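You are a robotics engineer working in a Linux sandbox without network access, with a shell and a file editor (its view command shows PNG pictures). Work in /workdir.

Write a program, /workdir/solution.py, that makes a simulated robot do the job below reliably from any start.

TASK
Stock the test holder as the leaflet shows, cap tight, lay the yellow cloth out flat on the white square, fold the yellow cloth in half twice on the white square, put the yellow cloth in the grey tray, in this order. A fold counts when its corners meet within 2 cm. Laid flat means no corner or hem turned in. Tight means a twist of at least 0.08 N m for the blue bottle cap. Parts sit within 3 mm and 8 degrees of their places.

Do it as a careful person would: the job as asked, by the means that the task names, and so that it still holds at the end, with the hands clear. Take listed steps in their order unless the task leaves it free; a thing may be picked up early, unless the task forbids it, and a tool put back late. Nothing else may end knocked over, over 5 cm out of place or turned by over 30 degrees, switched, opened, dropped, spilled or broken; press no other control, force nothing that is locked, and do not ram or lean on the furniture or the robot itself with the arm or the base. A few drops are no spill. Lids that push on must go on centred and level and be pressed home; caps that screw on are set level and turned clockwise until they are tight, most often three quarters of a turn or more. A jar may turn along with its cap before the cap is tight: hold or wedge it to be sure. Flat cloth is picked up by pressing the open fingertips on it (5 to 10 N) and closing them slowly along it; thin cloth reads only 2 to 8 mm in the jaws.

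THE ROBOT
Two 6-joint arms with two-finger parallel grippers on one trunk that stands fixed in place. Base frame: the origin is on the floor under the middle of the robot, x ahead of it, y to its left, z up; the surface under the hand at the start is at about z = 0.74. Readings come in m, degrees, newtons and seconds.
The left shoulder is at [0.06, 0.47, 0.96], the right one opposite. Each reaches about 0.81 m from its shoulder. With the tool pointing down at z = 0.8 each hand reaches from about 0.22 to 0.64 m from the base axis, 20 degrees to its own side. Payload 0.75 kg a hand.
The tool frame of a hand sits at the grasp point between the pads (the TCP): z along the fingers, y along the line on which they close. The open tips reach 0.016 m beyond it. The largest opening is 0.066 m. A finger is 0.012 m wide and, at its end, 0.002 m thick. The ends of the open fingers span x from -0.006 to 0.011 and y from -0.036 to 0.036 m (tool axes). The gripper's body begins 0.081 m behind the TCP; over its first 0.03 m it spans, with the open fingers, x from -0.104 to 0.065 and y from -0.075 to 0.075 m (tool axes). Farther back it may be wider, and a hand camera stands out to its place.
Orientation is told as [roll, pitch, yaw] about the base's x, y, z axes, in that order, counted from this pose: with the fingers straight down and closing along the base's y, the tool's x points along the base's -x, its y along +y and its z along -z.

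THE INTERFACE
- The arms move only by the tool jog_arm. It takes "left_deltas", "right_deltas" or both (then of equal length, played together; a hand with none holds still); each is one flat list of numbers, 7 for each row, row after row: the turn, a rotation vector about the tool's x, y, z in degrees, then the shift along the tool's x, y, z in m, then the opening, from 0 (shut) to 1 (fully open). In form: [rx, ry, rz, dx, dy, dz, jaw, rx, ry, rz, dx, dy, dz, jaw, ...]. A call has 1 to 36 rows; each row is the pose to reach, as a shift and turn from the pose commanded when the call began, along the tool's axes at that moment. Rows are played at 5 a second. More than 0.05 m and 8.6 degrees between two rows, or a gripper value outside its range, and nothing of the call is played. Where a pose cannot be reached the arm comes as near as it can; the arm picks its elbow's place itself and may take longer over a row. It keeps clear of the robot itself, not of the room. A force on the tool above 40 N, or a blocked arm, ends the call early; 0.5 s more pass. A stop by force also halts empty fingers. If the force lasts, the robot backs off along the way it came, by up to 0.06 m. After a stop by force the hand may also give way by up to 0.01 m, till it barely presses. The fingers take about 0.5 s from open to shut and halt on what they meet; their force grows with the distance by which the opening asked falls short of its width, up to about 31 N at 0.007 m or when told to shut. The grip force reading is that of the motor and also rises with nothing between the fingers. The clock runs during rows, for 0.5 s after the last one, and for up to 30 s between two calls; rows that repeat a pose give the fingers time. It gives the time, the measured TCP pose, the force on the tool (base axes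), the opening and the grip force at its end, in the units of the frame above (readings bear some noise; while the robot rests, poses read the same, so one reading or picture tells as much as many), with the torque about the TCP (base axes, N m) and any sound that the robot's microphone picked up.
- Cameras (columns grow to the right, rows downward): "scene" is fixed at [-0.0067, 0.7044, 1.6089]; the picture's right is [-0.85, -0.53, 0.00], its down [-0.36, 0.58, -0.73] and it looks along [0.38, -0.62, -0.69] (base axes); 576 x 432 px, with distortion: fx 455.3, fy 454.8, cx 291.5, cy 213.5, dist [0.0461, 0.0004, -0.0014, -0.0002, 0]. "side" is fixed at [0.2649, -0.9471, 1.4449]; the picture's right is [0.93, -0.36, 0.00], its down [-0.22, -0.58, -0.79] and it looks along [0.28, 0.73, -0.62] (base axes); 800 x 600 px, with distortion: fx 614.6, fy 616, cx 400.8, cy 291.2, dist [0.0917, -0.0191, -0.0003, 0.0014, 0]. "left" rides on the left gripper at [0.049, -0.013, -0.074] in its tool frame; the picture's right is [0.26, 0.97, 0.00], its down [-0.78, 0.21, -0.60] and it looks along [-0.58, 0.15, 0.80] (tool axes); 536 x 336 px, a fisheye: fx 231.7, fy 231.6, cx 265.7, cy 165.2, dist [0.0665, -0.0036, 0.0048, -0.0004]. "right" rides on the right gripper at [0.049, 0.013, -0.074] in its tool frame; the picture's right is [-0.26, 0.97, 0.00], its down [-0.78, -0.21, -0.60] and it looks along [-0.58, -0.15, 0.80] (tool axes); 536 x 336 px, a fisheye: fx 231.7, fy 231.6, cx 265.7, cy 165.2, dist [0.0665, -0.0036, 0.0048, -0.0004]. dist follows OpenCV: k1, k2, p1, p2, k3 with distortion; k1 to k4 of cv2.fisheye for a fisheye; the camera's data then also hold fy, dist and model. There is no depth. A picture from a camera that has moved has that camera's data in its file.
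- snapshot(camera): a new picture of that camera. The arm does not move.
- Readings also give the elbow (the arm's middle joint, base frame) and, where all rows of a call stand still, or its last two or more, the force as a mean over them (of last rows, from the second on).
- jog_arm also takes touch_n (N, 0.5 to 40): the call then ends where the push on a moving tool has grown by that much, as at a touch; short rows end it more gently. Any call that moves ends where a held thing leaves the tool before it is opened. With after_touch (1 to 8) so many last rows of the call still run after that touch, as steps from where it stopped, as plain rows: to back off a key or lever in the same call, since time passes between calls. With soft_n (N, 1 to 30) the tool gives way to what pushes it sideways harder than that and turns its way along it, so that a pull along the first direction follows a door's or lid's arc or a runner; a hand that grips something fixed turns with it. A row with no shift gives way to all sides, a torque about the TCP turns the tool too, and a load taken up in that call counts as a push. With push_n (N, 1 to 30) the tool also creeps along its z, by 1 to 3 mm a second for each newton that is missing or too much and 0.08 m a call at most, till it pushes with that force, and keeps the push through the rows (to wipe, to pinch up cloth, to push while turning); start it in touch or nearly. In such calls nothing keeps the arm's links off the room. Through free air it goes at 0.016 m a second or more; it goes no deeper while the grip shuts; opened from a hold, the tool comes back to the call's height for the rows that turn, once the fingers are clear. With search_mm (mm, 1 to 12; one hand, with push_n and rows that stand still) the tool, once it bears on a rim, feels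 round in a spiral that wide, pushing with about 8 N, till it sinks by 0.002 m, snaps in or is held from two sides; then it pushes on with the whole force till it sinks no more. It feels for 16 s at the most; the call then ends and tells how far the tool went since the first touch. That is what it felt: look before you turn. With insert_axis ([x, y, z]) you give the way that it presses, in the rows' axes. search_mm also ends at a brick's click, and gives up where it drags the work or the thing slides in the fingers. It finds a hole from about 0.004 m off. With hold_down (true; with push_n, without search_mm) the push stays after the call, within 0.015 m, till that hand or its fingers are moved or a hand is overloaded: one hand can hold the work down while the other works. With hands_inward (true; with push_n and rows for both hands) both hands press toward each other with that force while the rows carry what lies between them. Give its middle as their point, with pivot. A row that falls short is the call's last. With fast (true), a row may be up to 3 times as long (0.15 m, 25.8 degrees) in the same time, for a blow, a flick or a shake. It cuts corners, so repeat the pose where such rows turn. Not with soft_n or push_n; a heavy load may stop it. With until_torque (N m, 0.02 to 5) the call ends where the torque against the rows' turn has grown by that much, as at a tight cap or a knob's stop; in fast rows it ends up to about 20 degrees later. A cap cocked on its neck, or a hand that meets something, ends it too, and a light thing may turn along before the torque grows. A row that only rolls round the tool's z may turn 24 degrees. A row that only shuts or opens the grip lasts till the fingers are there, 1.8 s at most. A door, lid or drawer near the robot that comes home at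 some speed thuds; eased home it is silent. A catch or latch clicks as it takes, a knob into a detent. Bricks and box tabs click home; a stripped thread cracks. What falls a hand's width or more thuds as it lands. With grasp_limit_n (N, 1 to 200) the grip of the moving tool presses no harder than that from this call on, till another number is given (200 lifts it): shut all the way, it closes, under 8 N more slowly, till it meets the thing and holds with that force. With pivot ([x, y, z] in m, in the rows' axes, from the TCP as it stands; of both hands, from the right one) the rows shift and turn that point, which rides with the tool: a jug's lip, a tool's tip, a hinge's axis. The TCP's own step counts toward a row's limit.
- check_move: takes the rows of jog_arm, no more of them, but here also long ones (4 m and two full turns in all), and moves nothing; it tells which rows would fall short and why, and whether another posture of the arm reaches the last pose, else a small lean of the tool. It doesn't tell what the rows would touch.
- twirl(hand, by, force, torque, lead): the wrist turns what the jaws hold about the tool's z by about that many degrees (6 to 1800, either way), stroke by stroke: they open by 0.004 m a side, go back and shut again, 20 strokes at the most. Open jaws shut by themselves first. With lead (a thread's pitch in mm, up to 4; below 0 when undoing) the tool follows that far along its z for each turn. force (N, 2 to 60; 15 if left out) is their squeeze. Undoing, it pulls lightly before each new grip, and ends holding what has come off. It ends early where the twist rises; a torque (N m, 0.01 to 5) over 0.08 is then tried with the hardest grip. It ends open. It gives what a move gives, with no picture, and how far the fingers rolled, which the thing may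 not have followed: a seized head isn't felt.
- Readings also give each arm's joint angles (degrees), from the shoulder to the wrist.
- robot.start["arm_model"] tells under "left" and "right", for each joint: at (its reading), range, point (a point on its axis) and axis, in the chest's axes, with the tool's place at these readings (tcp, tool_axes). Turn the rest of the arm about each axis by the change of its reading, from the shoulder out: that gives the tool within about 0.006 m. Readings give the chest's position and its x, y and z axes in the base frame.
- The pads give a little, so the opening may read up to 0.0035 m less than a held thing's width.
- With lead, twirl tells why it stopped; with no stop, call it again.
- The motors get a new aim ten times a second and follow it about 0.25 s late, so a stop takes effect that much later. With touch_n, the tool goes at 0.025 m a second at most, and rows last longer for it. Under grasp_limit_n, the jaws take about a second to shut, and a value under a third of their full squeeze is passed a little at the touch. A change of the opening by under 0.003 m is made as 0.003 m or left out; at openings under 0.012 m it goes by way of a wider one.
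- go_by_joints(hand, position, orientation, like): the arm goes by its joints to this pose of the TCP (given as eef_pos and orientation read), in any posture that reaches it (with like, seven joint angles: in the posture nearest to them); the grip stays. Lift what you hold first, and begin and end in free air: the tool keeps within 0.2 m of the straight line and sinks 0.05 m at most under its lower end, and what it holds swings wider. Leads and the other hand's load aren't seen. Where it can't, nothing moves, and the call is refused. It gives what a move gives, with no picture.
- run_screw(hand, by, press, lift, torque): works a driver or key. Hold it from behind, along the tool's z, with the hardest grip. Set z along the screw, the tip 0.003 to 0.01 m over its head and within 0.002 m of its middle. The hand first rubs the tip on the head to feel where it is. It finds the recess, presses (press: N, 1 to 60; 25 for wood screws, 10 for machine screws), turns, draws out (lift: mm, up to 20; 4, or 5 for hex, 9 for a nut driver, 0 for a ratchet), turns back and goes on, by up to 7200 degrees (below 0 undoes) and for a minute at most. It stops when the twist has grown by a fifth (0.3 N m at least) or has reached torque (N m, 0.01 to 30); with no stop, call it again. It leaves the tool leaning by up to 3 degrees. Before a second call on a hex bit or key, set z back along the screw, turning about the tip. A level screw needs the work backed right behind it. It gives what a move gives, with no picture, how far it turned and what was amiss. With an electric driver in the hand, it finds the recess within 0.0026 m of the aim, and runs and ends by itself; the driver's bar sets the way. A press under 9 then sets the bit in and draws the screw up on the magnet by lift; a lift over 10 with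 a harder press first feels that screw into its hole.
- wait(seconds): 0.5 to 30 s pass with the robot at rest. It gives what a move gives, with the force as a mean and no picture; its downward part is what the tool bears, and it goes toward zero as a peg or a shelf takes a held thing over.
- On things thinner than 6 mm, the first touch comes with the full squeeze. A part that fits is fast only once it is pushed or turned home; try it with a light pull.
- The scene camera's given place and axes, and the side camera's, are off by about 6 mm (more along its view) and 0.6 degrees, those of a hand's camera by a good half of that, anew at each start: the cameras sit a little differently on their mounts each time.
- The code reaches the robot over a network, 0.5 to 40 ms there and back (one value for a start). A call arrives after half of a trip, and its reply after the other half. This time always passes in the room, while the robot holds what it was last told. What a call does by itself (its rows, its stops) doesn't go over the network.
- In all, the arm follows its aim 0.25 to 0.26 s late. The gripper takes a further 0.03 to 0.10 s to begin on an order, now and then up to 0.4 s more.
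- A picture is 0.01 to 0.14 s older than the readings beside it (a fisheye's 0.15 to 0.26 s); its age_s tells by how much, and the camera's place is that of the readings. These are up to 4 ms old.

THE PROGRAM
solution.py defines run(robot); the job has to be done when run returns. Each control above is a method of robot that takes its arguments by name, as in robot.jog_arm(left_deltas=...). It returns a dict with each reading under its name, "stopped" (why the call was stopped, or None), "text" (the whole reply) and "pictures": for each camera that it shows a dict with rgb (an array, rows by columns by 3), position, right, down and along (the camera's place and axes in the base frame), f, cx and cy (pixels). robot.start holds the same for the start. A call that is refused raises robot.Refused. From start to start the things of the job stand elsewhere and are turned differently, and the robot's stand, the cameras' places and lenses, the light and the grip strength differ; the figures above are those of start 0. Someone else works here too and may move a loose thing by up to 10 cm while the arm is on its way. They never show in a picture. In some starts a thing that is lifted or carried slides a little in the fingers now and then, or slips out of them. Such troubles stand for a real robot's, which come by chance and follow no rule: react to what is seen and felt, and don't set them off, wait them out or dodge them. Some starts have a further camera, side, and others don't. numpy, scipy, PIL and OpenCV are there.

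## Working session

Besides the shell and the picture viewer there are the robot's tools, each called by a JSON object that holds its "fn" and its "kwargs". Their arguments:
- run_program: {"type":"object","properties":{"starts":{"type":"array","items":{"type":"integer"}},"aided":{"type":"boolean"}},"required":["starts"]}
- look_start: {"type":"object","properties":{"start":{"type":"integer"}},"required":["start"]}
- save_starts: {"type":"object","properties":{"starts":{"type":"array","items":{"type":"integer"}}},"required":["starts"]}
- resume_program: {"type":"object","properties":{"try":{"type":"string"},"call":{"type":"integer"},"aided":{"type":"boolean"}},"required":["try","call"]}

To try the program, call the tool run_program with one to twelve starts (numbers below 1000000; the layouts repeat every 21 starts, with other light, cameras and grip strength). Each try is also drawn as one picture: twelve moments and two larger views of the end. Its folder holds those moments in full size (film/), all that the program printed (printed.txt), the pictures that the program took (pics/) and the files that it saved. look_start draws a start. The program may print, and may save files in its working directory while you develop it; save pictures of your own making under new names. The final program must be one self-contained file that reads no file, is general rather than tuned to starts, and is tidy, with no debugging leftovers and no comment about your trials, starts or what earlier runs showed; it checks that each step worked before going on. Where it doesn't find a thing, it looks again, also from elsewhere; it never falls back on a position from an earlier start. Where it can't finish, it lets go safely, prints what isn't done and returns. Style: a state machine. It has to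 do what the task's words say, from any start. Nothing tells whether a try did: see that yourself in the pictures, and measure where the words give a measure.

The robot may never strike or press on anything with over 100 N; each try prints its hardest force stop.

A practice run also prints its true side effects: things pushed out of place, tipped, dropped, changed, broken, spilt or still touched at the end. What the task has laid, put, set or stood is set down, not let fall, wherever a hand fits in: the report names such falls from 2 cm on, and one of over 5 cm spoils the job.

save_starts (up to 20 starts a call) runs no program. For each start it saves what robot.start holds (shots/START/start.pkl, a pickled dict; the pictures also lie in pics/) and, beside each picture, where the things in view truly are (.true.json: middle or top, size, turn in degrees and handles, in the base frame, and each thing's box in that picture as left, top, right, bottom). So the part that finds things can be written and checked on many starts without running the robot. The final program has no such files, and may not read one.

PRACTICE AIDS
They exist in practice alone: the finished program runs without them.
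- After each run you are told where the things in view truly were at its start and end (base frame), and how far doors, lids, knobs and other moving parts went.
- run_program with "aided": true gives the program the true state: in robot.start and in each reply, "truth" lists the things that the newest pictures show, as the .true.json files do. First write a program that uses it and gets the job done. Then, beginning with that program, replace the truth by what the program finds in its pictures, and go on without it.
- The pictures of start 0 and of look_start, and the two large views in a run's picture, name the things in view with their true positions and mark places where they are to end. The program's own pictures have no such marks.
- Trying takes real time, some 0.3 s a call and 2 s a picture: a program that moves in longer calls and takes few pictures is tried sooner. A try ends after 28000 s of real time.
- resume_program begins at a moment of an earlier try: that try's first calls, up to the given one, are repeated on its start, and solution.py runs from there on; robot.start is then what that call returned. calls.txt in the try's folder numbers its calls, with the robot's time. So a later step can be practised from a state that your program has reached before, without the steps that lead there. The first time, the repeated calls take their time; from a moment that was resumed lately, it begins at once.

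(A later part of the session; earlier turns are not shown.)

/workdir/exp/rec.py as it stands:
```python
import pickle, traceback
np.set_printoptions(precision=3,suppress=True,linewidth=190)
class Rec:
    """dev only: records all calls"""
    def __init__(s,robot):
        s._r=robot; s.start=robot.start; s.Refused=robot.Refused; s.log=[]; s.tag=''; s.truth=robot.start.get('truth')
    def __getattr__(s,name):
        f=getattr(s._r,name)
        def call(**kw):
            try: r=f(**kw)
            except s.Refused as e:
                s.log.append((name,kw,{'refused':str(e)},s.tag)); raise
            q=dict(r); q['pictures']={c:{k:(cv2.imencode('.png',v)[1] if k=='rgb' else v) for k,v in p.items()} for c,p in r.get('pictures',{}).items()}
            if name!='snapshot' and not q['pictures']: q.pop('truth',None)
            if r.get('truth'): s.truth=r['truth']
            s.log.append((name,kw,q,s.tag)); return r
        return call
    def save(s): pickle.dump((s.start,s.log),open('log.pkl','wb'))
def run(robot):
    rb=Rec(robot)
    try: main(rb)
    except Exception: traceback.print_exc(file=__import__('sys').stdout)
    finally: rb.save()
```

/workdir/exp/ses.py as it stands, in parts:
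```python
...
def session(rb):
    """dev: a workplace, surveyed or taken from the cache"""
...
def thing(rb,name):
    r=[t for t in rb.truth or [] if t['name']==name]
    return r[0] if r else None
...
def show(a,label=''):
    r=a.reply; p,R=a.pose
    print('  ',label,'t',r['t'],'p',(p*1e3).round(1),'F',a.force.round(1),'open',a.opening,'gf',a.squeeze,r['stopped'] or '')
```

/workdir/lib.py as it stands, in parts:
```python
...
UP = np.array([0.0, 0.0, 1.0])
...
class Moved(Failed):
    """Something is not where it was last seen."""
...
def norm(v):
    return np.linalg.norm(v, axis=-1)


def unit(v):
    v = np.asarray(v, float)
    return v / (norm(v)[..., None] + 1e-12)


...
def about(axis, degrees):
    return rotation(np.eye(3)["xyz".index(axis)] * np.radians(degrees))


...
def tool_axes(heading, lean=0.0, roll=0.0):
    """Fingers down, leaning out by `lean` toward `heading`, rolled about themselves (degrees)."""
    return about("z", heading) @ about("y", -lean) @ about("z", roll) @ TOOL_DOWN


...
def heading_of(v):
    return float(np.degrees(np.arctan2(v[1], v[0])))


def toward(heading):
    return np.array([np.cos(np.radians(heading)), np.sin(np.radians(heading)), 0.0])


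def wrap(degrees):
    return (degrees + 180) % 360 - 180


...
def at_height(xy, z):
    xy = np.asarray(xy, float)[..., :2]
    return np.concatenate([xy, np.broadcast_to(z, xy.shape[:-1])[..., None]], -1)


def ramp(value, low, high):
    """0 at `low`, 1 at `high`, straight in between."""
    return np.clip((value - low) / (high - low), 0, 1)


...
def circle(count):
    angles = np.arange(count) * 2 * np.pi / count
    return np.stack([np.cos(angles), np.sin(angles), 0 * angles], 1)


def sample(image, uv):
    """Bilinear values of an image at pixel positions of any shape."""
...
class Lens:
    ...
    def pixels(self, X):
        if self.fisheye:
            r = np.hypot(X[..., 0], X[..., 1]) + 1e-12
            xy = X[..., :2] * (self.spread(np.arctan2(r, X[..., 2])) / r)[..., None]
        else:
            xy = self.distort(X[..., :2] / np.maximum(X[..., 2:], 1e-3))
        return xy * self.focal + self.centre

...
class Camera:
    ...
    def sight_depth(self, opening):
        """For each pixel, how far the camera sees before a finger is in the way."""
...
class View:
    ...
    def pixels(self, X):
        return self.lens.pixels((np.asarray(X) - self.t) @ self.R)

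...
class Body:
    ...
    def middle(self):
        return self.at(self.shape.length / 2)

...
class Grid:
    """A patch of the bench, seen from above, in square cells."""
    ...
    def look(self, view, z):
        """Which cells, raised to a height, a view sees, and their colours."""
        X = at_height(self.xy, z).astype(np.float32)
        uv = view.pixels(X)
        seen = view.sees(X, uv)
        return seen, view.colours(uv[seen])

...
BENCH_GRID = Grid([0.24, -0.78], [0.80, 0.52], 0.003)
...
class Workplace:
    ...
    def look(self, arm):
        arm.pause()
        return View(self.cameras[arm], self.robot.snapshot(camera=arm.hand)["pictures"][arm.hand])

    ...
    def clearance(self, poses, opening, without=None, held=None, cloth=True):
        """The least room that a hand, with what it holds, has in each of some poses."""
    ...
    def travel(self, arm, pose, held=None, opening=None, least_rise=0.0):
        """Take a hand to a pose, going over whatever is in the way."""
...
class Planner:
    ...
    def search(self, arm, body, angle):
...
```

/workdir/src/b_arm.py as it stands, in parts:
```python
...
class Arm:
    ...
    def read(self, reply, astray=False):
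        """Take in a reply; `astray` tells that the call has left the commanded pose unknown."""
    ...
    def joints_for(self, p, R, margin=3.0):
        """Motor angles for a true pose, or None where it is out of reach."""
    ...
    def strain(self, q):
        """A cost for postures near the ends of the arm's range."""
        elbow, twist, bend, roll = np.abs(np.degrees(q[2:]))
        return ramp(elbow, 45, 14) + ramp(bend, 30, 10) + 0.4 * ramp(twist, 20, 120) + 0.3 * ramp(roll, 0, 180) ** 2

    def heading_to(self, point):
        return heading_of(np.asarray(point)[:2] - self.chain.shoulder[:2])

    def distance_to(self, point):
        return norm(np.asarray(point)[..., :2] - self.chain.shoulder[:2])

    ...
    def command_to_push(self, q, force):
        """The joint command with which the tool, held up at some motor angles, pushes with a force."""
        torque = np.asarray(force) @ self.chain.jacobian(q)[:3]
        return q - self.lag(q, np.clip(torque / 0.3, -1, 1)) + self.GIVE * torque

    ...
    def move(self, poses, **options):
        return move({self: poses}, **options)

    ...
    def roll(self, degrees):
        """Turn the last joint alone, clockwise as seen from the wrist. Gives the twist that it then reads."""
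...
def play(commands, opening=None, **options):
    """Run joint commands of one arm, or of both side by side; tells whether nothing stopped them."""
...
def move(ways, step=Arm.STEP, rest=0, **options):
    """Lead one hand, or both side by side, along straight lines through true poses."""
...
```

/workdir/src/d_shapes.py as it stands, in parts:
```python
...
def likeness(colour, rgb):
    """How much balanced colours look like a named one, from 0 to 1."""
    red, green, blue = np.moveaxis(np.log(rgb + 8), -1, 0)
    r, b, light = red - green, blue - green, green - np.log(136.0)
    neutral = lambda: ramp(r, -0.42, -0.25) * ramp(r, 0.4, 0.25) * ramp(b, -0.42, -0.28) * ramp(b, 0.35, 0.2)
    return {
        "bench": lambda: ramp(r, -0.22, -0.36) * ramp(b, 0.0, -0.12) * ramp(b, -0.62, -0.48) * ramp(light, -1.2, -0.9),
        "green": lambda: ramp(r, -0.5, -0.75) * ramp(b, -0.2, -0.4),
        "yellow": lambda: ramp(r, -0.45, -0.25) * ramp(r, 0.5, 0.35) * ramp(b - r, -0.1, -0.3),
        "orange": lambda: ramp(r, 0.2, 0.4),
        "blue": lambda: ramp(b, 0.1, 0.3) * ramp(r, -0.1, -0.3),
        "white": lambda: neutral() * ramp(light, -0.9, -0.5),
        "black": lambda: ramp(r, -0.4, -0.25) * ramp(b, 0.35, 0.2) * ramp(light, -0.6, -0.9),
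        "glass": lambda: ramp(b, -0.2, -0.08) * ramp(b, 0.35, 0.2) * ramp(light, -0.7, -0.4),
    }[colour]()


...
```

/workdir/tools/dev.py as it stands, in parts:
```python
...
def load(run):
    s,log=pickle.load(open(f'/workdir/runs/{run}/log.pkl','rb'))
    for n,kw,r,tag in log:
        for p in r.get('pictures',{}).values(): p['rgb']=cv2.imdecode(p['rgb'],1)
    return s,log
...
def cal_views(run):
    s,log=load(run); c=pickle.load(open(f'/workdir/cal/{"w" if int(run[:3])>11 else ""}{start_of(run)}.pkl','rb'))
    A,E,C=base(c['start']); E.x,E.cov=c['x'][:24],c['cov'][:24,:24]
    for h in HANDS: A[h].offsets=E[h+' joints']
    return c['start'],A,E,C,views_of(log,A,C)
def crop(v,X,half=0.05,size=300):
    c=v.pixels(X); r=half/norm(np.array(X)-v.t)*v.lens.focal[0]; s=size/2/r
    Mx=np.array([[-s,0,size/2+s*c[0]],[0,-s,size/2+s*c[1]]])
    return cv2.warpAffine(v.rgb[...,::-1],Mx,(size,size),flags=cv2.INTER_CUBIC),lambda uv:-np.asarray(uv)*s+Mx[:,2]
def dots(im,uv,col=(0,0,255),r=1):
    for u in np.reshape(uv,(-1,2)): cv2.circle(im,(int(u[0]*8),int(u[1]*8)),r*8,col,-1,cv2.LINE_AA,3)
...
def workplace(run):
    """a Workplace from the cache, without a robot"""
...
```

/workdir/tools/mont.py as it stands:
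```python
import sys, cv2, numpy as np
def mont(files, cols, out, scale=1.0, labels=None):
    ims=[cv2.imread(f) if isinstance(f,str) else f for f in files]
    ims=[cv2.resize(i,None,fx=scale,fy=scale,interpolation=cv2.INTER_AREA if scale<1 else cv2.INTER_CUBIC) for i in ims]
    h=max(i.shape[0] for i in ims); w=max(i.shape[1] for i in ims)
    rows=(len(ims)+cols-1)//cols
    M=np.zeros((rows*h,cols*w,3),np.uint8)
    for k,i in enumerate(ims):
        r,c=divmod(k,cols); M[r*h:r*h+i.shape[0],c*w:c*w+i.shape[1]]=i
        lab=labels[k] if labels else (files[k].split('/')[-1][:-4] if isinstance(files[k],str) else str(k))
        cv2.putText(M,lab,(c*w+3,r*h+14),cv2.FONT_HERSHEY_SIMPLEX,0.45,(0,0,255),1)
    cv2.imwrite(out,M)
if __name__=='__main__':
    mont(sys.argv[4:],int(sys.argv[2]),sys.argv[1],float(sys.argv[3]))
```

View /workdir/start0/pics/000_side.png

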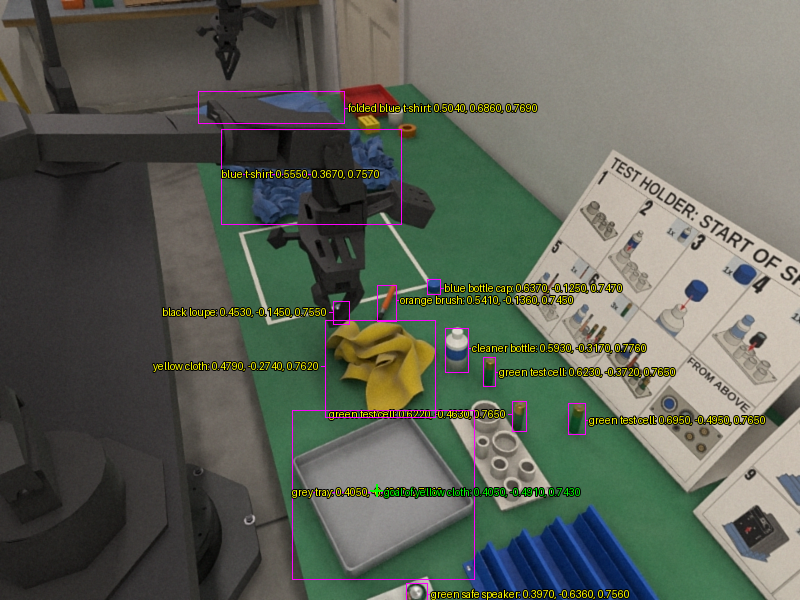

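```bash
cd /workdir; cat > tools/cl.py <<'E'
"""montage of crops round the cloth in all snapshots of runs: cl.py out cols size half run..."""
import sys; sys.path.insert(0,'/workdir/tools')
from dev import *
if __name__=='__main__':
    ims=[];L=[]
    for run in sys.argv[5:]:
        for v in cal_views(run)[-1]:
            c=[t for t in v.truth or [] if t['name']=='yellow cloth']
            if not c or v.tag=='survey': continue
            c=c[0]; im,f=crop(v,np.array(c['centre']),float(sys.argv[4]),int(sys.argv[3]))
            for k,p in enumerate(c['own_corners']): cv2.circle(im,tuple(int(a) for a in f(v.pixels(np.array(p)))),2,[(0,0,255),(255,0,0),(255,0,255),(255,255,255)][k],-1)
            ims.append(im); L.append(f"{run[9:]} {v.k} {v.name} {c['lies_open']}")
    mont(ims,int(sys.argv[2]),sys.argv[1],labels=L)
E
python3 tools/build.py; python3 tools/cl.py view/a.png 6 260 0.17 010_start21 010_start26 010_start37 && python3 -c "
import cv2; print(cv2.imread('/workdir/view/a.png').shape)"; ls runs/010_start21 runs/010_start21/film; cat tools/build.py
```

```text
(520, 1560, 3)
runs/010_start21:
calls.txt
film
film.png
log.pkl
out.txt
pics
printed.txt
solution.py

runs/010_start21/film:
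00_0s.png
01_7s.png
02_21s.png
03_27s.png
04_33s.png
05_46s.png
06_51s.png
07_66s.png
08_74s.png
09_79s.png
10_94s.png
11_97s.png
import sys,glob
parts=sorted(glob.glob('/workdir/src/[a-y]_*.py'))
txt=''.join(open(p).read() for p in parts)
open('/workdir/lib.py','w').write(txt)
if len(sys.argv)>1:
    txt+='\n'+''.join(open(a).read() for a in sys.argv[1:])
    compile(txt,'solution.py','exec')
    open('/workdir/solution.py','w').write(txt)
```

View /workdir/view/a.png

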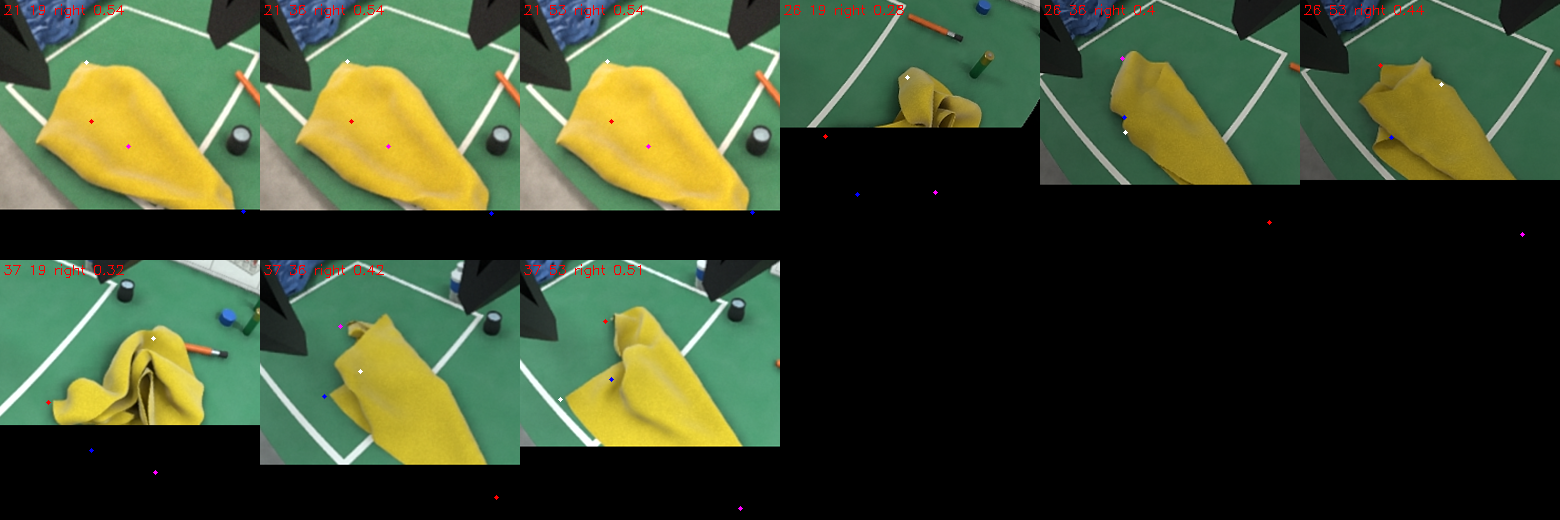

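```bash
cd /workdir; sed -n '/^def main/,$p' runs/010_start21/solution.py | head -70
```

```text
def main(rb):
    st,A,E,M=session(rb); sq=np.array(thing(rb,'white square')['top'])
    for a in A.values(): park(a)
    L,Rr=A['left'],A['right']
    c=cloth(rb,('side',)); a=Rr; k=1
    y0=min(sq[1],0.08)
    for it in range(3):
        X=np.array(c['centre']); C=np.array(c['own_corners']); P=C[k]+unit(at_height(X-C[k],0))*0.01
        pinch(a,P,opening=0.04)
        S=np.array([0.40,y0+0.1,0]); T=np.array([0.37,y0-0.22,0])
        a.move([easy(a,at_height(X,0.98)),easy(a,at_height(X,1.12)),easy(a,at_height(S+[0,-0.04,0],1.12))],step=0.035)
        a.move([easy(a,at_height(S,1.06)),easy(a,at_height(S*.25+T*.75,0.80)),easy(a,at_height(T,0.77))],step=0.025)
        let_go(a)
        c=top_view(rb,a,(S+T)/2+UP*0.74); C=np.array(c['own_corners']); k=int(np.argmax(C[:,1]))
        park(a); cloth(rb,('side',))
```

```bash
cd /workdir; which gcc cc g++ clang; cat > /tmp/t1.py <<'E'
import sys; sys.path.insert(0,'/workdir/tools')
from dev import *
s,A,E,C,V=cal_views('020_start9')
ims=[]
v0=[v for v in V if v.opening>0.06 and v.name=='right'][2]; v1=min(V,key=lambda v:v.opening)
for v in (v0,v1):
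    im=v.rgb[...,::-1].copy(); c,_=cv2.findContours((v.depth>1).astype(np.uint8),cv2.RETR_LIST,cv2.CHAIN_APPROX_NONE); cv2.drawContours(im,c,-1,(0,0,255),1); ims.append(im)
ims.append(cv2.cvtColor((C['right'].sight_depth(0.0)>1).astype(np.uint8)*200,cv2.COLOR_GRAY2BGR))
for run in ('020_start9','020_start0','020_start1'):
    s,A,E,C,V=cal_views(run); V=[v for v in V if v.tag=='survey'][:19]
    if not V: 
        print('no survey',run); continue
    g=Grid([0.1,-0.6],[0.8,0.55],0.0022); tot=np.zeros(g.shape+(3,)); w=np.zeros(g.shape)
    for v in V:
        seen,rgb=g.look(v,0.74); k=(0.3/norm(at_height(g.xy[seen],.74)-v.t))**6; tot[seen]+=rgb*k[:,None]; w[seen]+=k
    im=np.clip(tot/(w[...,None]+1e-9),0,255).astype(np.uint8)[...,::-1].swapaxes(0,1)[::-1,::-1].copy()
    for x in (0.2,0.3,0.4,0.5,0.6): cv2.line(im,(0,int((0.8-x)/0.0022)),(20,int((0.8-x)/0.0022)),(0,0,255))
    ims.append(im)
mont(ims,3,'view/a.png')
E
python3 /tmp/t1.py
```

```text
which: no gcc in (/usr/local/sbin:/usr/local/bin:/usr/sbin:/usr/bin:/sbin:/bin)
which: no cc in (/usr/local/sbin:/usr/local/bin:/usr/sbin:/usr/bin:/sbin:/bin)
which: no g++ in (/usr/local/sbin:/usr/local/bin:/usr/sbin:/usr/bin:/sbin:/bin)
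which: no clang in (/usr/local/sbin:/usr/local/bin:/usr/sbin:/usr/bin:/sbin:/bin)
```

View /workdir/view/a.png

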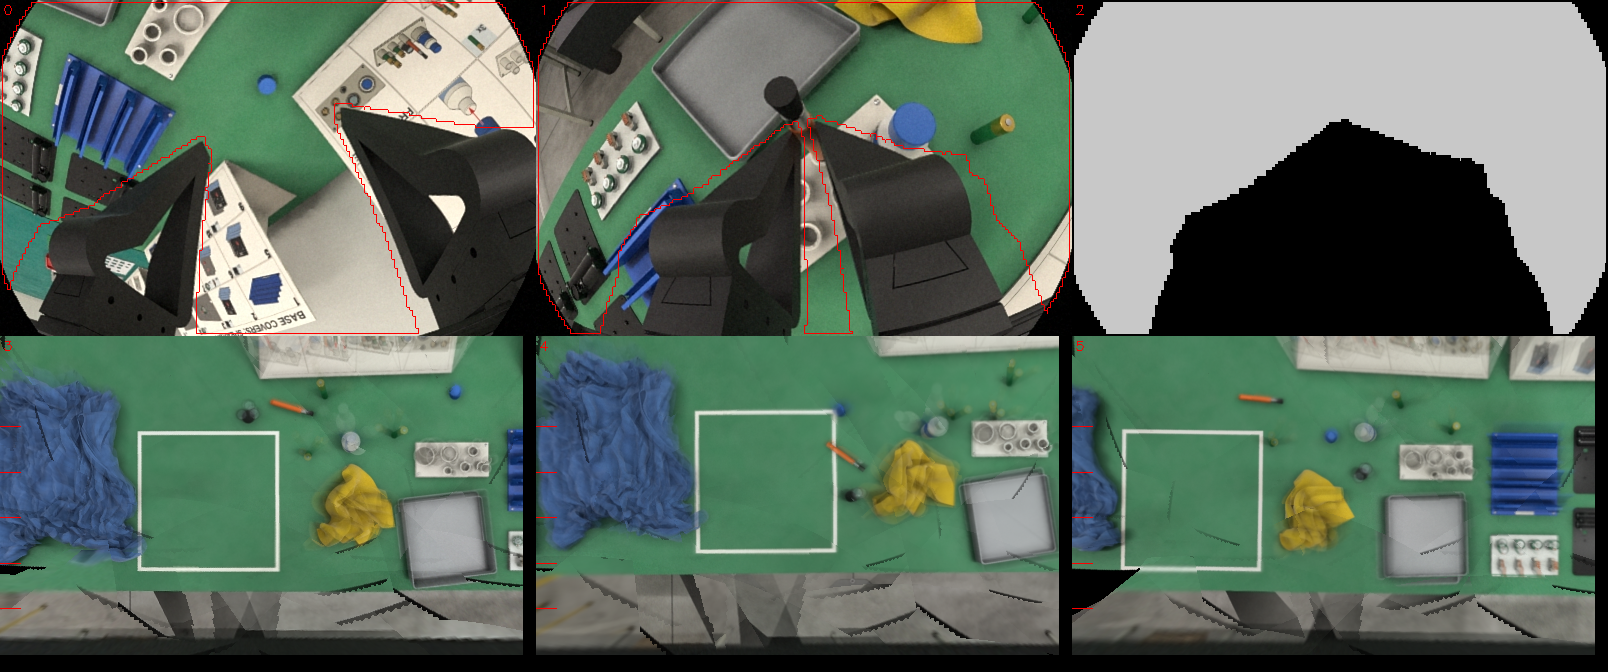

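```bash
cd /workdir; cat > /tmp/t1.py <<'E'
import sys; sys.path.insert(0,'/workdir/tools')
from dev import *
for st in (0,1,2,3,4,5,7,9,12,14,16,17,19,21,26):
    W=workplace(st)
    print(st,W.square.origin,[(b.shape.name,b.middle[:2].round(2).tolist()) for b in W.loose if b.middle[0]<0.66 and b.middle[1]>-0.17])
W=workplace(9); a=W.arms[1]
for z in (0.756,0.86,1.0,1.1):
  for off in (0,30,45,60,90):
    print('z',z,'lean dir off radial',off,end=': ')
    for d in (0.25,0.3,0.4,0.5,0.55,0.6,0.63,0.66,0.69,0.72,0.75):
        p=at_height(a.chain.shoulder+toward(45)*d,z); ok=[l for l in range(-40,61,2) if a.joints_for(p,tool_axes(45+off,l)) is not None]
        print(d,(min(ok),max(ok)) if ok else '-',end=' ')
    print()
E
python3 /tmp/t1.py
```

```text
0 [0.48 0.04 0.75] [('cap', [0.63, -0.12]), ('loupe', [0.45, -0.14]), ('brush', [0.54, -0.13])]
1 [0.44 0.29 0.74] [('cell', [0.56, 0.11]), ('bottle', [0.58, -0.1]), ('cap', [0.58, -0.02]), ('loupe', [0.5, -0.09])]
2 [0.49 0.1  0.74] [('cap', [0.52, -0.07])]
3 [0.44 0.09 0.74] [('loupe', [0.51, -0.12]), ('brush', [0.59, -0.11]), ('bottle', [0.45, -0.08])]
4 [0.43 0.19 0.74] [('cell', [0.55, -0.16]), ('cell', [0.63, -0.15]), ('cap', [0.53, -0.0]), ('loupe', [0.66, 0.07]), ('brush', [0.59, -0.09])]
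5 [0.44 0.09 0.74] [('brush', [0.57, -0.13])]
7 [0.43 0.29 0.74] [('bottle', [0.53, 0.04]), ('cell', [0.49, -0.16]), ('cell', [0.56, -0.14]), ('loupe', [0.65, -0.16]), ('brush', [0.61, 0.12])]
9 [0.44 0.09 0.74] [('cell', [0.54, -0.13]), ('loupe', [0.62, 0.0]), ('brush', [0.64, -0.09])]
12 [0.43 0.29 0.74] [('bottle', [0.42, 0.11]), ('cell', [0.65, -0.09]), ('cell', [0.57, 0.01]), ('cell', [0.53, -0.06]), ('cap', [0.55, 0.05]), ('loupe', [0.57, -0.07]), ('brush', [0.61, 0.09])]
14 [0.44 0.29 0.74] [('bottle', [0.62, -0.14]), ('cell', [0.58, -0.08]), ('cell', [0.59, 0.06]), ('cap', [0.43, 0.12]), ('loupe', [0.57, -0.03]), ('brush', [0.64, 0.13])]
16 [0.44 0.14 0.74] [('loupe', [0.57, -0.04]), ('bottle', [0.61, 0.04])]
17 [0.43 0.1  0.74] [('bottle', [0.57, -0.1])]
19 [0.44 0.19 0.74] [('cell', [0.58, -0.09]), ('cell', [0.54, -0.09]), ('cell', [0.51, -0.02]), ('brush', [0.56, -0.0]), ('loupe', [0.59, -0.15])]
21 [0.48 0.04 0.74] [('cap', [0.63, -0.12]), ('brush', [0.54, -0.13]), ('loupe', [0.45, -0.14])]
26 [0.44 0.09 0.74] [('brush', [0.57, -0.13])]
z 0.756 lean dir off radial 0: 0.25 (-40, 8) 0.3 (-40, 12) 0.4 (-40, 20) 0.5 (-24, 28) 0.55 (-10, 32) 0.6 (4, 36) 0.63 (12, 40) 0.66 (22, 44) 0.69 (34, 46) 0.72 (52, 52) 0.75 - 
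z 0.756 lean dir off radial 30: 0.25 (-40, 24) 0.3 (-40, 30) 0.4 (-40, 42) 0.5 (-28, 54) 0.55 (-12, 60) 0.6 (4, 60) 0.63 (14, 60) 0.66 (26, 60) 0.69 (46, 60) 0.72 - 0.75 - 
z 0.756 lean dir off radial 45: 0.25 (-40, 60) 0.3 (-40, 44) 0.4 (-40, 60) 0.5 (-32, 60) 0.55 (-14, 60) 0.6 (4, 60) 0.63 (18, 60) 0.66 (40, 56) 0.69 - 0.72 - 0.75 - 
z 0.756 lean dir off radial 60: 0.25 (-40, 42) 0.3 (-40, 56) 0.4 (-40, 60) 0.5 (-40, 60) 0.55 (-20, 60) 0.6 (6, 60) 0.63 (36, 42) 0.66 - 0.69 - 0.72 - 0.75 - 
z 0.756 lean dir off radial 90: 0.25 (-40, 60) 0.3 (-40, 60) 0.4 (-40, 60) 0.5 (-40, 60) 0.55 (-40, 46) 0.6 - 0.63 - 0.66 - 0.69 - 0.72 - 0.75 - 
z 0.86 lean dir off radial 0: 0.25 (-40, 30) 0.3 (-40, 30) 0.4 (-40, 32) 0.5 (-28, 38) 0.55 (-12, 40) 0.6 (2, 44) 0.63 (10, 46) 0.66 (20, 50) 0.69 (28, 52) 0.72 (38, 56) 0.75 (50, 60) 
z 0.86 lean dir off radial 30: 0.25 (-40, 60) 0.3 (-40, 60) 0.4 (-40, 60) 0.5 (-34, 60) 0.55 (-14, 60) 0.6 (2, 60) 0.63 (12, 60) 0.66 (22, 60) 0.69 (34, 60) 0.72 (48, 60) 0.75 - 
z 0.86 lean dir off radial 45: 0.25 (-40, 60) 0.3 (-40, 60) 0.4 (-40, 60) 0.5 (-40, 60) 0.55 (-18, 60) 0.6 (2, 60) 0.63 (16, 60) 0.66 (28, 60) 0.69 (46, 60) 0.72 - 0.75 - 
z 0.86 lean dir off radial 60: 0.25 (-40, 60) 0.3 (-40, 60) 0.4 (-40, 60) 0.5 (-40, 60) 0.55 (-24, 60) 0.6 (4, 60) 0.63 (22, 60) 0.66 (54, 60) 0.69 - 0.72 - 0.75 - 
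z 0.86 lean dir off radial 90: 0.25 (-40, 60) 0.3 (-40, 60) 0.4 (-40, 60) 0.5 (-40, 60) 0.55 (-40, 60) 0.6 - 0.63 - 0.66 - 0.69 - 0.72 - 0.75 - 
z 1.0 lean dir off radial 0: 0.25 (-40, 60) 0.3 (-40, 56) 0.4 (-34, 52) 0.5 (-14, 52) 0.55 (0, 54) 0.6 (14, 58) 0.63 (22, 58) 0.66 (30, 60) 0.69 (38, 60) 0.72 (46, 60) 0.75 (56, 60) 
z 1.0 lean dir off radial 30: 0.25 (-40, 60) 0.3 (-40, 60) 0.4 (-38, 60) 0.5 (-18, 60) 0.55 (0, 60) 0.6 (16, 60) 0.63 (24, 60) 0.66 (34, 60) 0.69 (44, 60) 0.72 (56, 60) 0.75 - 
z 1.0 lean dir off radial 45: 0.25 (-40, 60) 0.3 (-40, 60) 0.4 (-40, 60) 0.5 (-22, 60) 0.55 (0, 60) 0.6 (18, 60) 0.63 (30, 60) 0.66 (42, 60) 0.69 (58, 60) 0.72 - 0.75 - 
z 1.0 lean dir off radial 60: 0.25 (-40, 60) 0.3 (-40, 60) 0.4 (-40, 60) 0.5 (-32, 60) 0.55 (-2, 60) 0.6 (26, 60) 0.63 (44, 60) 0.66 - 0.69 - 0.72 - 0.75 - 
z 1.0 lean dir off radial 90: 0.25 (-40, 60) 0.3 (-40, 60) 0.4 (-40, 60) 0.5 (-40, 60) 0.55 (-40, 60) 0.6 - 0.63 - 0.66 - 0.69 - 0.72 - 0.75 - 
z 1.1 lean dir off radial 0: 0.25 (-28, 60) 0.3 (-26, 60) 0.4 (-16, 60) 0.5 (2, 60) 0.55 (14, 60) 0.6 (28, 60) 0.63 (34, 60) 0.66 (42, 60) 0.69 (50, 60) 0.72 (58, 60) 0.75 - 
z 1.1 lean dir off radial 30: 0.25 (-32, 60) 0.3 (-30, 60) 0.4 (-18, 60) 0.5 (2, 60) 0.55 (16, 60) 0.6 (30, 60) 0.63 (40, 60) 0.66 (48, 60) 0.69 (58, 60) 0.72 - 0.75 - 
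z 1.1 lean dir off radial 45: 0.25 (-38, 60) 0.3 (-36, 60) 0.4 (-24, 60) 0.5 (2, 60) 0.55 (20, 60) 0.6 (38, 60) 0.63 (48, 60) 0.66 (60, 60) 0.69 - 0.72 - 0.75 - 
z 1.1 lean dir off radial 60: 0.25 (-40, 60) 0.3 (-40, 60) 0.4 (-36, 60) 0.5 (2, 60) 0.55 (26, 60) 0.6 (50, 60) 0.63 - 0.66 - 0.69 - 0.72 - 0.75 - 
z 1.1 lean dir off radial 90: 0.25 (-40, 60) 0.3 (-40, 60) 0.4 (-40, 60) 0.5 (-40, 60) 0.55 - 0.6 - 0.63 - 0.66 - 0.69 - 0.72 - 0.75 - 
```

```bash
cd /workdir; cat > src/i_cloth.py <<'E'


# ---------------------------------------------------------------- the cloth

CLOTH_GRID = Grid([0.18, -0.66], [0.76, 0.54], 0.002)


class Outline:
    """The cloth as seen from above."""

    def __init__(self, views, z):
        grid = CLOTH_GRID
        yellow, seen = np.ones(grid.shape, np.float32), np.zeros(grid.shape, bool)
        for view in views:
            sees, rgb = grid.look(view, z)
            yellow[sees] = np.minimum(yellow[sees], likeness("cloth", rgb))
            seen |= sees
        patches, count = ndimage.label(ndimage.binary_opening((yellow > 0.5) & seen, np.ones((2, 2))))
        sizes = np.bincount(patches.ravel())[1:]
        if not count or sizes.max() * grid.cell ** 2 < 0.003:
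            raise Moved("the cloth is not to be seen")
        self.mask = ndimage.binary_fill_holes(ndimage.binary_closing(patches == 1 + sizes.argmax(), iterations=2))
        self.whole = seen[ndimage.binary_dilation(self.mask, iterations=2)].mean() > 0.998
        self.area, self.centre = self.mask.sum() * grid.cell ** 2, grid.xy[self.mask].mean(0)
        self.inside = (ndimage.distance_transform_edt(self.mask) - ndimage.distance_transform_edt(~self.mask)) * grid.cell
        border = max(cv2.findContours(self.mask.astype(np.uint8), cv2.RETR_EXTERNAL, cv2.CHAIN_APPROX_NONE)[0], key=len)
        self.border = border[:, 0] * grid.cell + grid.low
        self.tips = self.find_tips()

    def depth_at(self, X):
        return CLOTH_GRID.read(self.inside + 1, X) - 1

    def find_tips(self):
        """The pointed places of the border: where each is, the way inward from it, and its angle."""
        border = ndimage.gaussian_filter1d(self.border, 1.0, axis=0, mode="wrap")
        back, ahead = (unit(np.roll(border, k, 0) - border) for k in (12, -12))
        angles = np.degrees(np.arccos(np.clip(np.sum(back * ahead, 1), -1, 1)))
        inward = unit(back + ahead)
        angles[self.depth_at(border + 0.008 * inward) < 0.002] = 180
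        sharpest = (angles == ndimage.minimum_filter1d(angles, 21, mode="wrap")) & (angles < 150)
        return [(self.border[k], inward[k], angles[k]) for k in np.flatnonzero(sharpest)]

    def spot_near(self, tip, closing, opening):
        """The place nearest to a tip where both fingertips, closing along a heading, come down on cloth."""
        spots = CLOTH_GRID.xy[self.mask]
        spots = spots[norm(spots - tip) < 0.08]
        half = toward(closing)[:2] * opening / 2
        good = np.minimum(self.depth_at(spots + half), self.depth_at(spots - half)) > 0.007
        return spots[good][np.argmin(norm(spots[good] - tip))] if good.any() else None


class Hands:
    """Handles cloth, with one hand or with both side by side."""

    OPENING, PUSH = 0.03, 6.0
    TIP = np.array([0.004, 0.0, 0.016])

    def __init__(self, place):
        self.place = place

    def pose(self, arm, tip, heading, level=False):
        """The cost and the pose that bring the fingertips to a point, closing across a heading; `level` keeps
        both at one height."""
        best = np.inf, None
        for lean in range(-44 * level, 56 - 10 * level, 4):
            way = heading if level else arm.heading_to(tip)
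            R = tool_axes(way, lean, heading - way)
            q = arm.joints_for(tip - R @ self.TIP, R, margin=4.0)
            cost = np.inf if q is None else arm.strain(q) + (lean / 45) ** 2
            if cost < best[0]:
                best = cost, (tip - R @ self.TIP, R)
        return best

    def tip(self, arm):
        p, R = arm.pose
        return p + R @ self.TIP

    def bear_down(self, poses, force):
        play({arm: [arm.command_to_push(arm.joints_for(*pose, margin=-2.0), -UP * force)] for arm, pose in poses.items()})

    def pinch(self, poses):
        """Take up cloth with each hand. Tells whether all of them hold some."""
        place = self.place
        for arm, (p, R) in poses.items():
            place.travel(arm, (p + UP * 0.07, R), opening=self.OPENING)
        move({arm: [(p + UP * 0.02, R), (p + UP * 0.003, R)] for arm, (p, R) in poses.items()}, step=0.02)
        self.bear_down(poses, self.PUSH)
        play({arm: [arm.command] * 8 for arm in poses}, opening=0.0)
        return all(arm.opening > 0.0006 for arm in poses)

    def release(self, poses):
        """Open the hands on the bench, which spreads the pinched cloth again, and lift them off."""
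        self.bear_down(poses, 2.0)
        play({arm: [arm.command] * 6 for arm in poses}, opening=self.OPENING)
        move({arm: [(p + UP * 0.02, R), (p + UP * 0.07, R)] for arm, (p, R) in poses.items()}, step=0.02)

    def look(self, centre):
        """The cloth's outline, seen from both sides."""
        place, views = self.place, []
        for arm in place.arms:
            heading = arm.heading_to(centre) + 12 * -np.sign(arm.chain.shoulder[1])
            reach = np.clip(arm.distance_to(centre) - 0.17, 0.3, 0.56)
            p = at_height(arm.chain.shoulder + toward(arm.heading_to(centre)) * reach, place.bench + 0.28)
            if arm.distance_to(centre) < 0.8:
                for lean in (12, 34):
                    place.travel(arm, (p, tool_axes(heading, lean)), opening=arm.MAX_OPENING)
                    views.append(place.look(arm))
        self.views = views
        return Outline(views, place.bench + 0.003)
E
python3 - <<'E'
import re
p='/workdir/src/d_shapes.py'; s=open(p).read()
s=s.replace('''        "orange": lambda''','''        "cloth": lambda: ramp(r, -0.3, -0.1) * ramp(r, 0.65, 0.5) * ramp(b - r, -0.15, -0.35),
        "orange": lambda''')
open(p,'w').write(s)
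E
cat > exp/cl0.py <<'E'
def note(*a): print('    ',*a)
def ctruth(rb):
    c=thing(rb,'yellow cloth')
    return (c['lies_open'],c['top_z'],(np.array(c['own_corners'])*1e3).round().astype(int).tolist()) if c else None
def snap(rb,cam='side'):
    if cam not in rb.start['pictures']: cam='scene'
    rb.snapshot(camera=cam); print('   snap',len(rb.log),ctruth(rb))
def see(rb,H,c):
    rb.tag='cloth'; O=H.look(c)
    if not O.whole: O=H.look(O.centre)
    rb.tag=''
    print(len(rb.log),H.place.arms[0].reply['t'],'area',round(O.area/.0576,2),O.whole,[((t[0]*1e3).round().astype(int).tolist(),round(t[2])) for t in O.tips],'\n    true',ctruth(rb))
    g=CLOTH_GRID; tot=np.zeros(g.shape+(3,)); w=np.zeros(g.shape)
    for v in H.views:
        seen,rgb=g.look(v,H.place.bench+.003); k=(0.3/norm(at_height(g.xy[seen],.74)-v.t))**8; tot[seen]+=rgb*k[:,None]; w[seen]+=k
    H.shot=dict(im=np.clip(tot/(w[...,None]+1e-9),0,255).astype(np.uint8),border=O.border,tips=O.tips,centre=O.centre,area=O.area,true=thing(rb,'yellow cloth'),call=len(rb.log),marks=[],mask=O.mask)
    SHOTS.append(H.shot); pickle.dump(SHOTS,open('shots.pkl','wb'))
    return O
SHOTS=[]
def clear_all(W):
    W.loose=[b for b in W.loose if b.middle[1]<-0.17 or b.middle[0]>0.66]; W.heap=W.heap*0
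def drag(rb,H,O):
    W=H.place; a=W.arms[1] if W.square.origin[1]<0.16 else W.arms[0]; s=np.sign(a.chain.shoulder[1]); opts=[]
    for tip,inward,ang in O.tips:
        h=heading_of(inward); spot=O.spot_near(tip,h+90,H.OPENING)
        if spot is None: continue
        for hh in (h,h+180):
            c,pose=H.pose(a,at_height(spot,W.bench),hh,True)
            if pose and W.clearance([pose],H.OPENING)[0]>0.003: opts.append((c+ang/30+abs(wrap(hh-a.heading_to(spot)))/200,pose,spot,hh,h))
    _,pose,spot,hh,h=min(opts,key=lambda o:o[0]); H.shot['marks'].append((spot,hh))
    ok=H.pinch({a:pose}); show(a,'pinch')
    if not ok: return H.release({a:pose})
    h2=hh
    S=np.array([0.40,-s*0.04,0]); T=np.array([0.42,s*0.27,0]) if s>0 else np.array([0.42,max(W.square.origin[1]-0.39,-0.3),0])
    pts=[at_height(spot,W.bench+0.05),at_height(spot,W.bench+0.2),at_height(spot*.5+S[:2]*.5,W.bench+0.36),at_height(S,W.bench+0.36),at_height(S*.8+T*.2,W.bench+0.22),at_height(S*.3+T*.7,W.bench+0.06),at_height(T,W.bench+0.012)]
    turn=wrap(-s*90-h)
    if abs(wrap(hh-a.heading_to(spot))+turn)>160: turn-=360*np.sign(turn)
    poses=[H.pose(a,p,hh+turn*k)[1] for p,k in zip(pts,(0,0.3,0.7,1,1,1,1))]
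    ok=a.move(poses,step=0.03); show(a,'laid')
    H.release({a:H.pose(a,at_height(H.tip(a),W.bench),hh+turn,True)[1]})
def best_pair(O,last):
    out=[]
    for (A,ia,aa),(B,ib,ab) in itertools.combinations(O.tips,2):
        d=norm(A-B); u=unit(A-B); n=np.array([-u[1],u[0]]); n*=np.sign((O.centre-A)@n)
        beyond=-((O.border-A)@n).min(); gap=-O.depth_at(np.linspace(A,B,20)).min()
        cost=abs(d-0.235)/0.04+beyond/0.015+max(gap,0)/0.03+(abs(aa-90)+abs(ab-90))/40
        if last is not None and norm((A+B)/2-last)<0.05: cost+=1.5
        if d>0.15: out.append((cost,A,B,n))
    return sorted(out,key=lambda o:o[0])
def two(rb,H,O,A,B,n,mode,yw=0.03,debug=False):
    W=H.place; L,Rr=W.arms; best=None
    for P,Q in ((A,B),(B,A)):
        u=unit(P-Q); phi=wrap(90-heading_of(u)); side=np.sign((about('z',phi)@at_height(n,0))[0])
        ends=[];cost=abs(phi)/100
        for a,tip,other in ((L,P,Q),(Rr,Q,P)):
            h={'across':heading_of(u),'along':heading_of(n),'diag':heading_of(unit(other-tip)+n)}[mode]
            spot=O.spot_near(tip,h+90,H.OPENING)
            if spot is None: cost=np.inf; break
            c,pose,hh=min([(c+max(abs(wrap(hh-a.heading_to(spot))),abs(wrap(hh+phi-a.heading_to([.45,0]))))/150,pose,hh) for hh in (h,h+180) for c,pose in [H.pose(a,at_height(spot,W.bench),hh,True)]],key=lambda o:o[0])
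            cost+=c; ends.append((a,spot,pose,hh))
        if cost<np.inf and (best is None or cost<best[0]): best=cost,ends,phi,side,u
    if best is None: return None
    _,ends,phi,side,u=best; H.shot['marks']+=[(e[1],e[3]) for e in ends]
    mid=(ends[0][1]+ends[1][1])/2; half=(ends[0][1]-ends[1][1])/2; phi=wrap(90-heading_of(half))
    ok=H.pinch({a:pose for a,_,pose,_ in ends}); show(L,'pinch'); show(Rr,'pinch')
    if not ok: H.release({a:pose for a,_,pose,_ in ends}); return mid
    slack={'across':0.0,'along':0.012,'diag':0.008}[mode]*0
    cx=W.square.origin[0]; xe=cx-side*0.105; xs=np.clip(xe+side*0.28,0.25,0.60)
    way=[(mid,0.04,0),(mid,0.15,0.2),(mid*.5+.5*np.array([xs,yw]),0.26,0.7),([xs,yw],0.27,1),([xs-side*.03,yw],0.21,1),([xe+side*.06,yw],0.05,1),([xe,yw],0.01,1)]
    ways={}
    for (a,spot,pose,hh),sg in zip(ends,(1,-1)):
        ways[a]=[H.pose(a,at_height(c,W.bench+z)+sg*about('z',phi*k)@at_height(half-unit(half)*slack,0),hh+phi*k,z<0.02)[1] for c,z,k in way]
        if any(p is None for p in ways[a]): print('unreachable',a.hand,[p is None for p in ways[a]]); H.release({a:pose for a,_,pose,_ in ends}); return None
    move({a:w[:4] for a,w in ways.items()},step=0.03); show(L,'up'); show(Rr,'up')
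    if debug: snap(rb)
    move({a:w[4:] for a,w in ways.items()},step=0.025); show(L,'down'); show(Rr,'down')
    H.release({a:(w[-1][0]-UP*0.01,w[-1][1]) for a,w in ways.items()})
    return np.array([xe-side*0.015,yw])
E
cat > exp/c1.py <<'E'
def main(rb):
    W=session(rb); H=Hands(W); c=np.mean(BENCH_GRID.xy[W.heap>0.005],0); clear_all(W)
    st=int(re.search(r'start(\d+)',os.getcwd()).group(1)); mode={5:'across',9:'along',17:'diag',26:'along',2:'across',21:'diag'}[st]
    O=see(rb,H,c)
    for k in range(2):
        drag(rb,H,O); O=see(rb,H,np.array([0.42,-0.12]))
    last=None
    for k in range(4):
        for cost,A,B,n in best_pair(O,last)[:3]:
            print('   pair',round(cost,1),A,B); last=two(rb,H,O,A,B,n,mode,debug=True)
            if last is not None: break
        O=see(rb,H,np.array([W.square.origin[0],0.03]))
E
cat > tools/sh.py <<'E'
"""montage of the top views saved by see(): sh.py cols size run..."""
import sys; sys.path.insert(0,'/workdir/tools')
from dev import *
def draw(s,size,half=0.2):
    c=s['centre']; k=size/2/half; g=CLOTH_GRID
    f=lambda X:np.stack([size/2-(np.asarray(X)[...,1]-c[1])*k,size/2-(np.asarray(X)[...,0]-c[0])*k],-1)
    u,v=np.meshgrid(np.arange(size),np.arange(size)); X=np.stack([c[0]-(v-size/2)/k,c[1]-(u-size/2)/k],-1)
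    im=np.ascontiguousarray(sample(s['im'],(X-g.low)/g.cell)[...,::-1])
    cv2.polylines(im,[(f(s['border'])*8).astype(np.int32)],True,(0,0,120),1,cv2.LINE_AA,3)
    if s['true']:
        for p,col in zip(s['true']['own_corners'],[(0,0,255),(255,0,0),(255,0,255),(255,255,255)]): dots(im,f(p),col,3)
    for spot,h in s['marks']:
        d=toward(h+90)[:2]*0.015; cv2.line(im,tuple(f(spot+d).astype(int).tolist()),tuple(f(spot-d).astype(int).tolist()),(0,0,0),2)
    return im
if __name__=='__main__':
    cols,size=int(sys.argv[1]),int(sys.argv[2]); ims=[];L=[]
    for run in sys.argv[3:]:
        run,_,sl=run.partition(':')
        S=pickle.load(open(f'/workdir/runs/{run}/shots.pkl','rb')); S=eval(f'S[{sl or ":"}]')
        for s in S: ims.append(draw(s,size)); L.append(f"{run[9:]} #{s['call']} {s['area']/.0576:.2f} {s['true']['lies_open'] if s['true'] else ''}")
        while len(ims)%cols and len(sys.argv)>4: ims.append(np.zeros((size,size,3),np.uint8)); L.append('')
    mont(ims,cols,'/workdir/view/a.png',labels=L)
E
python3 tools/build.py exp/rec.py exp/ses.py exp/cl0.py exp/c1.py
```

```text
(no output)
```

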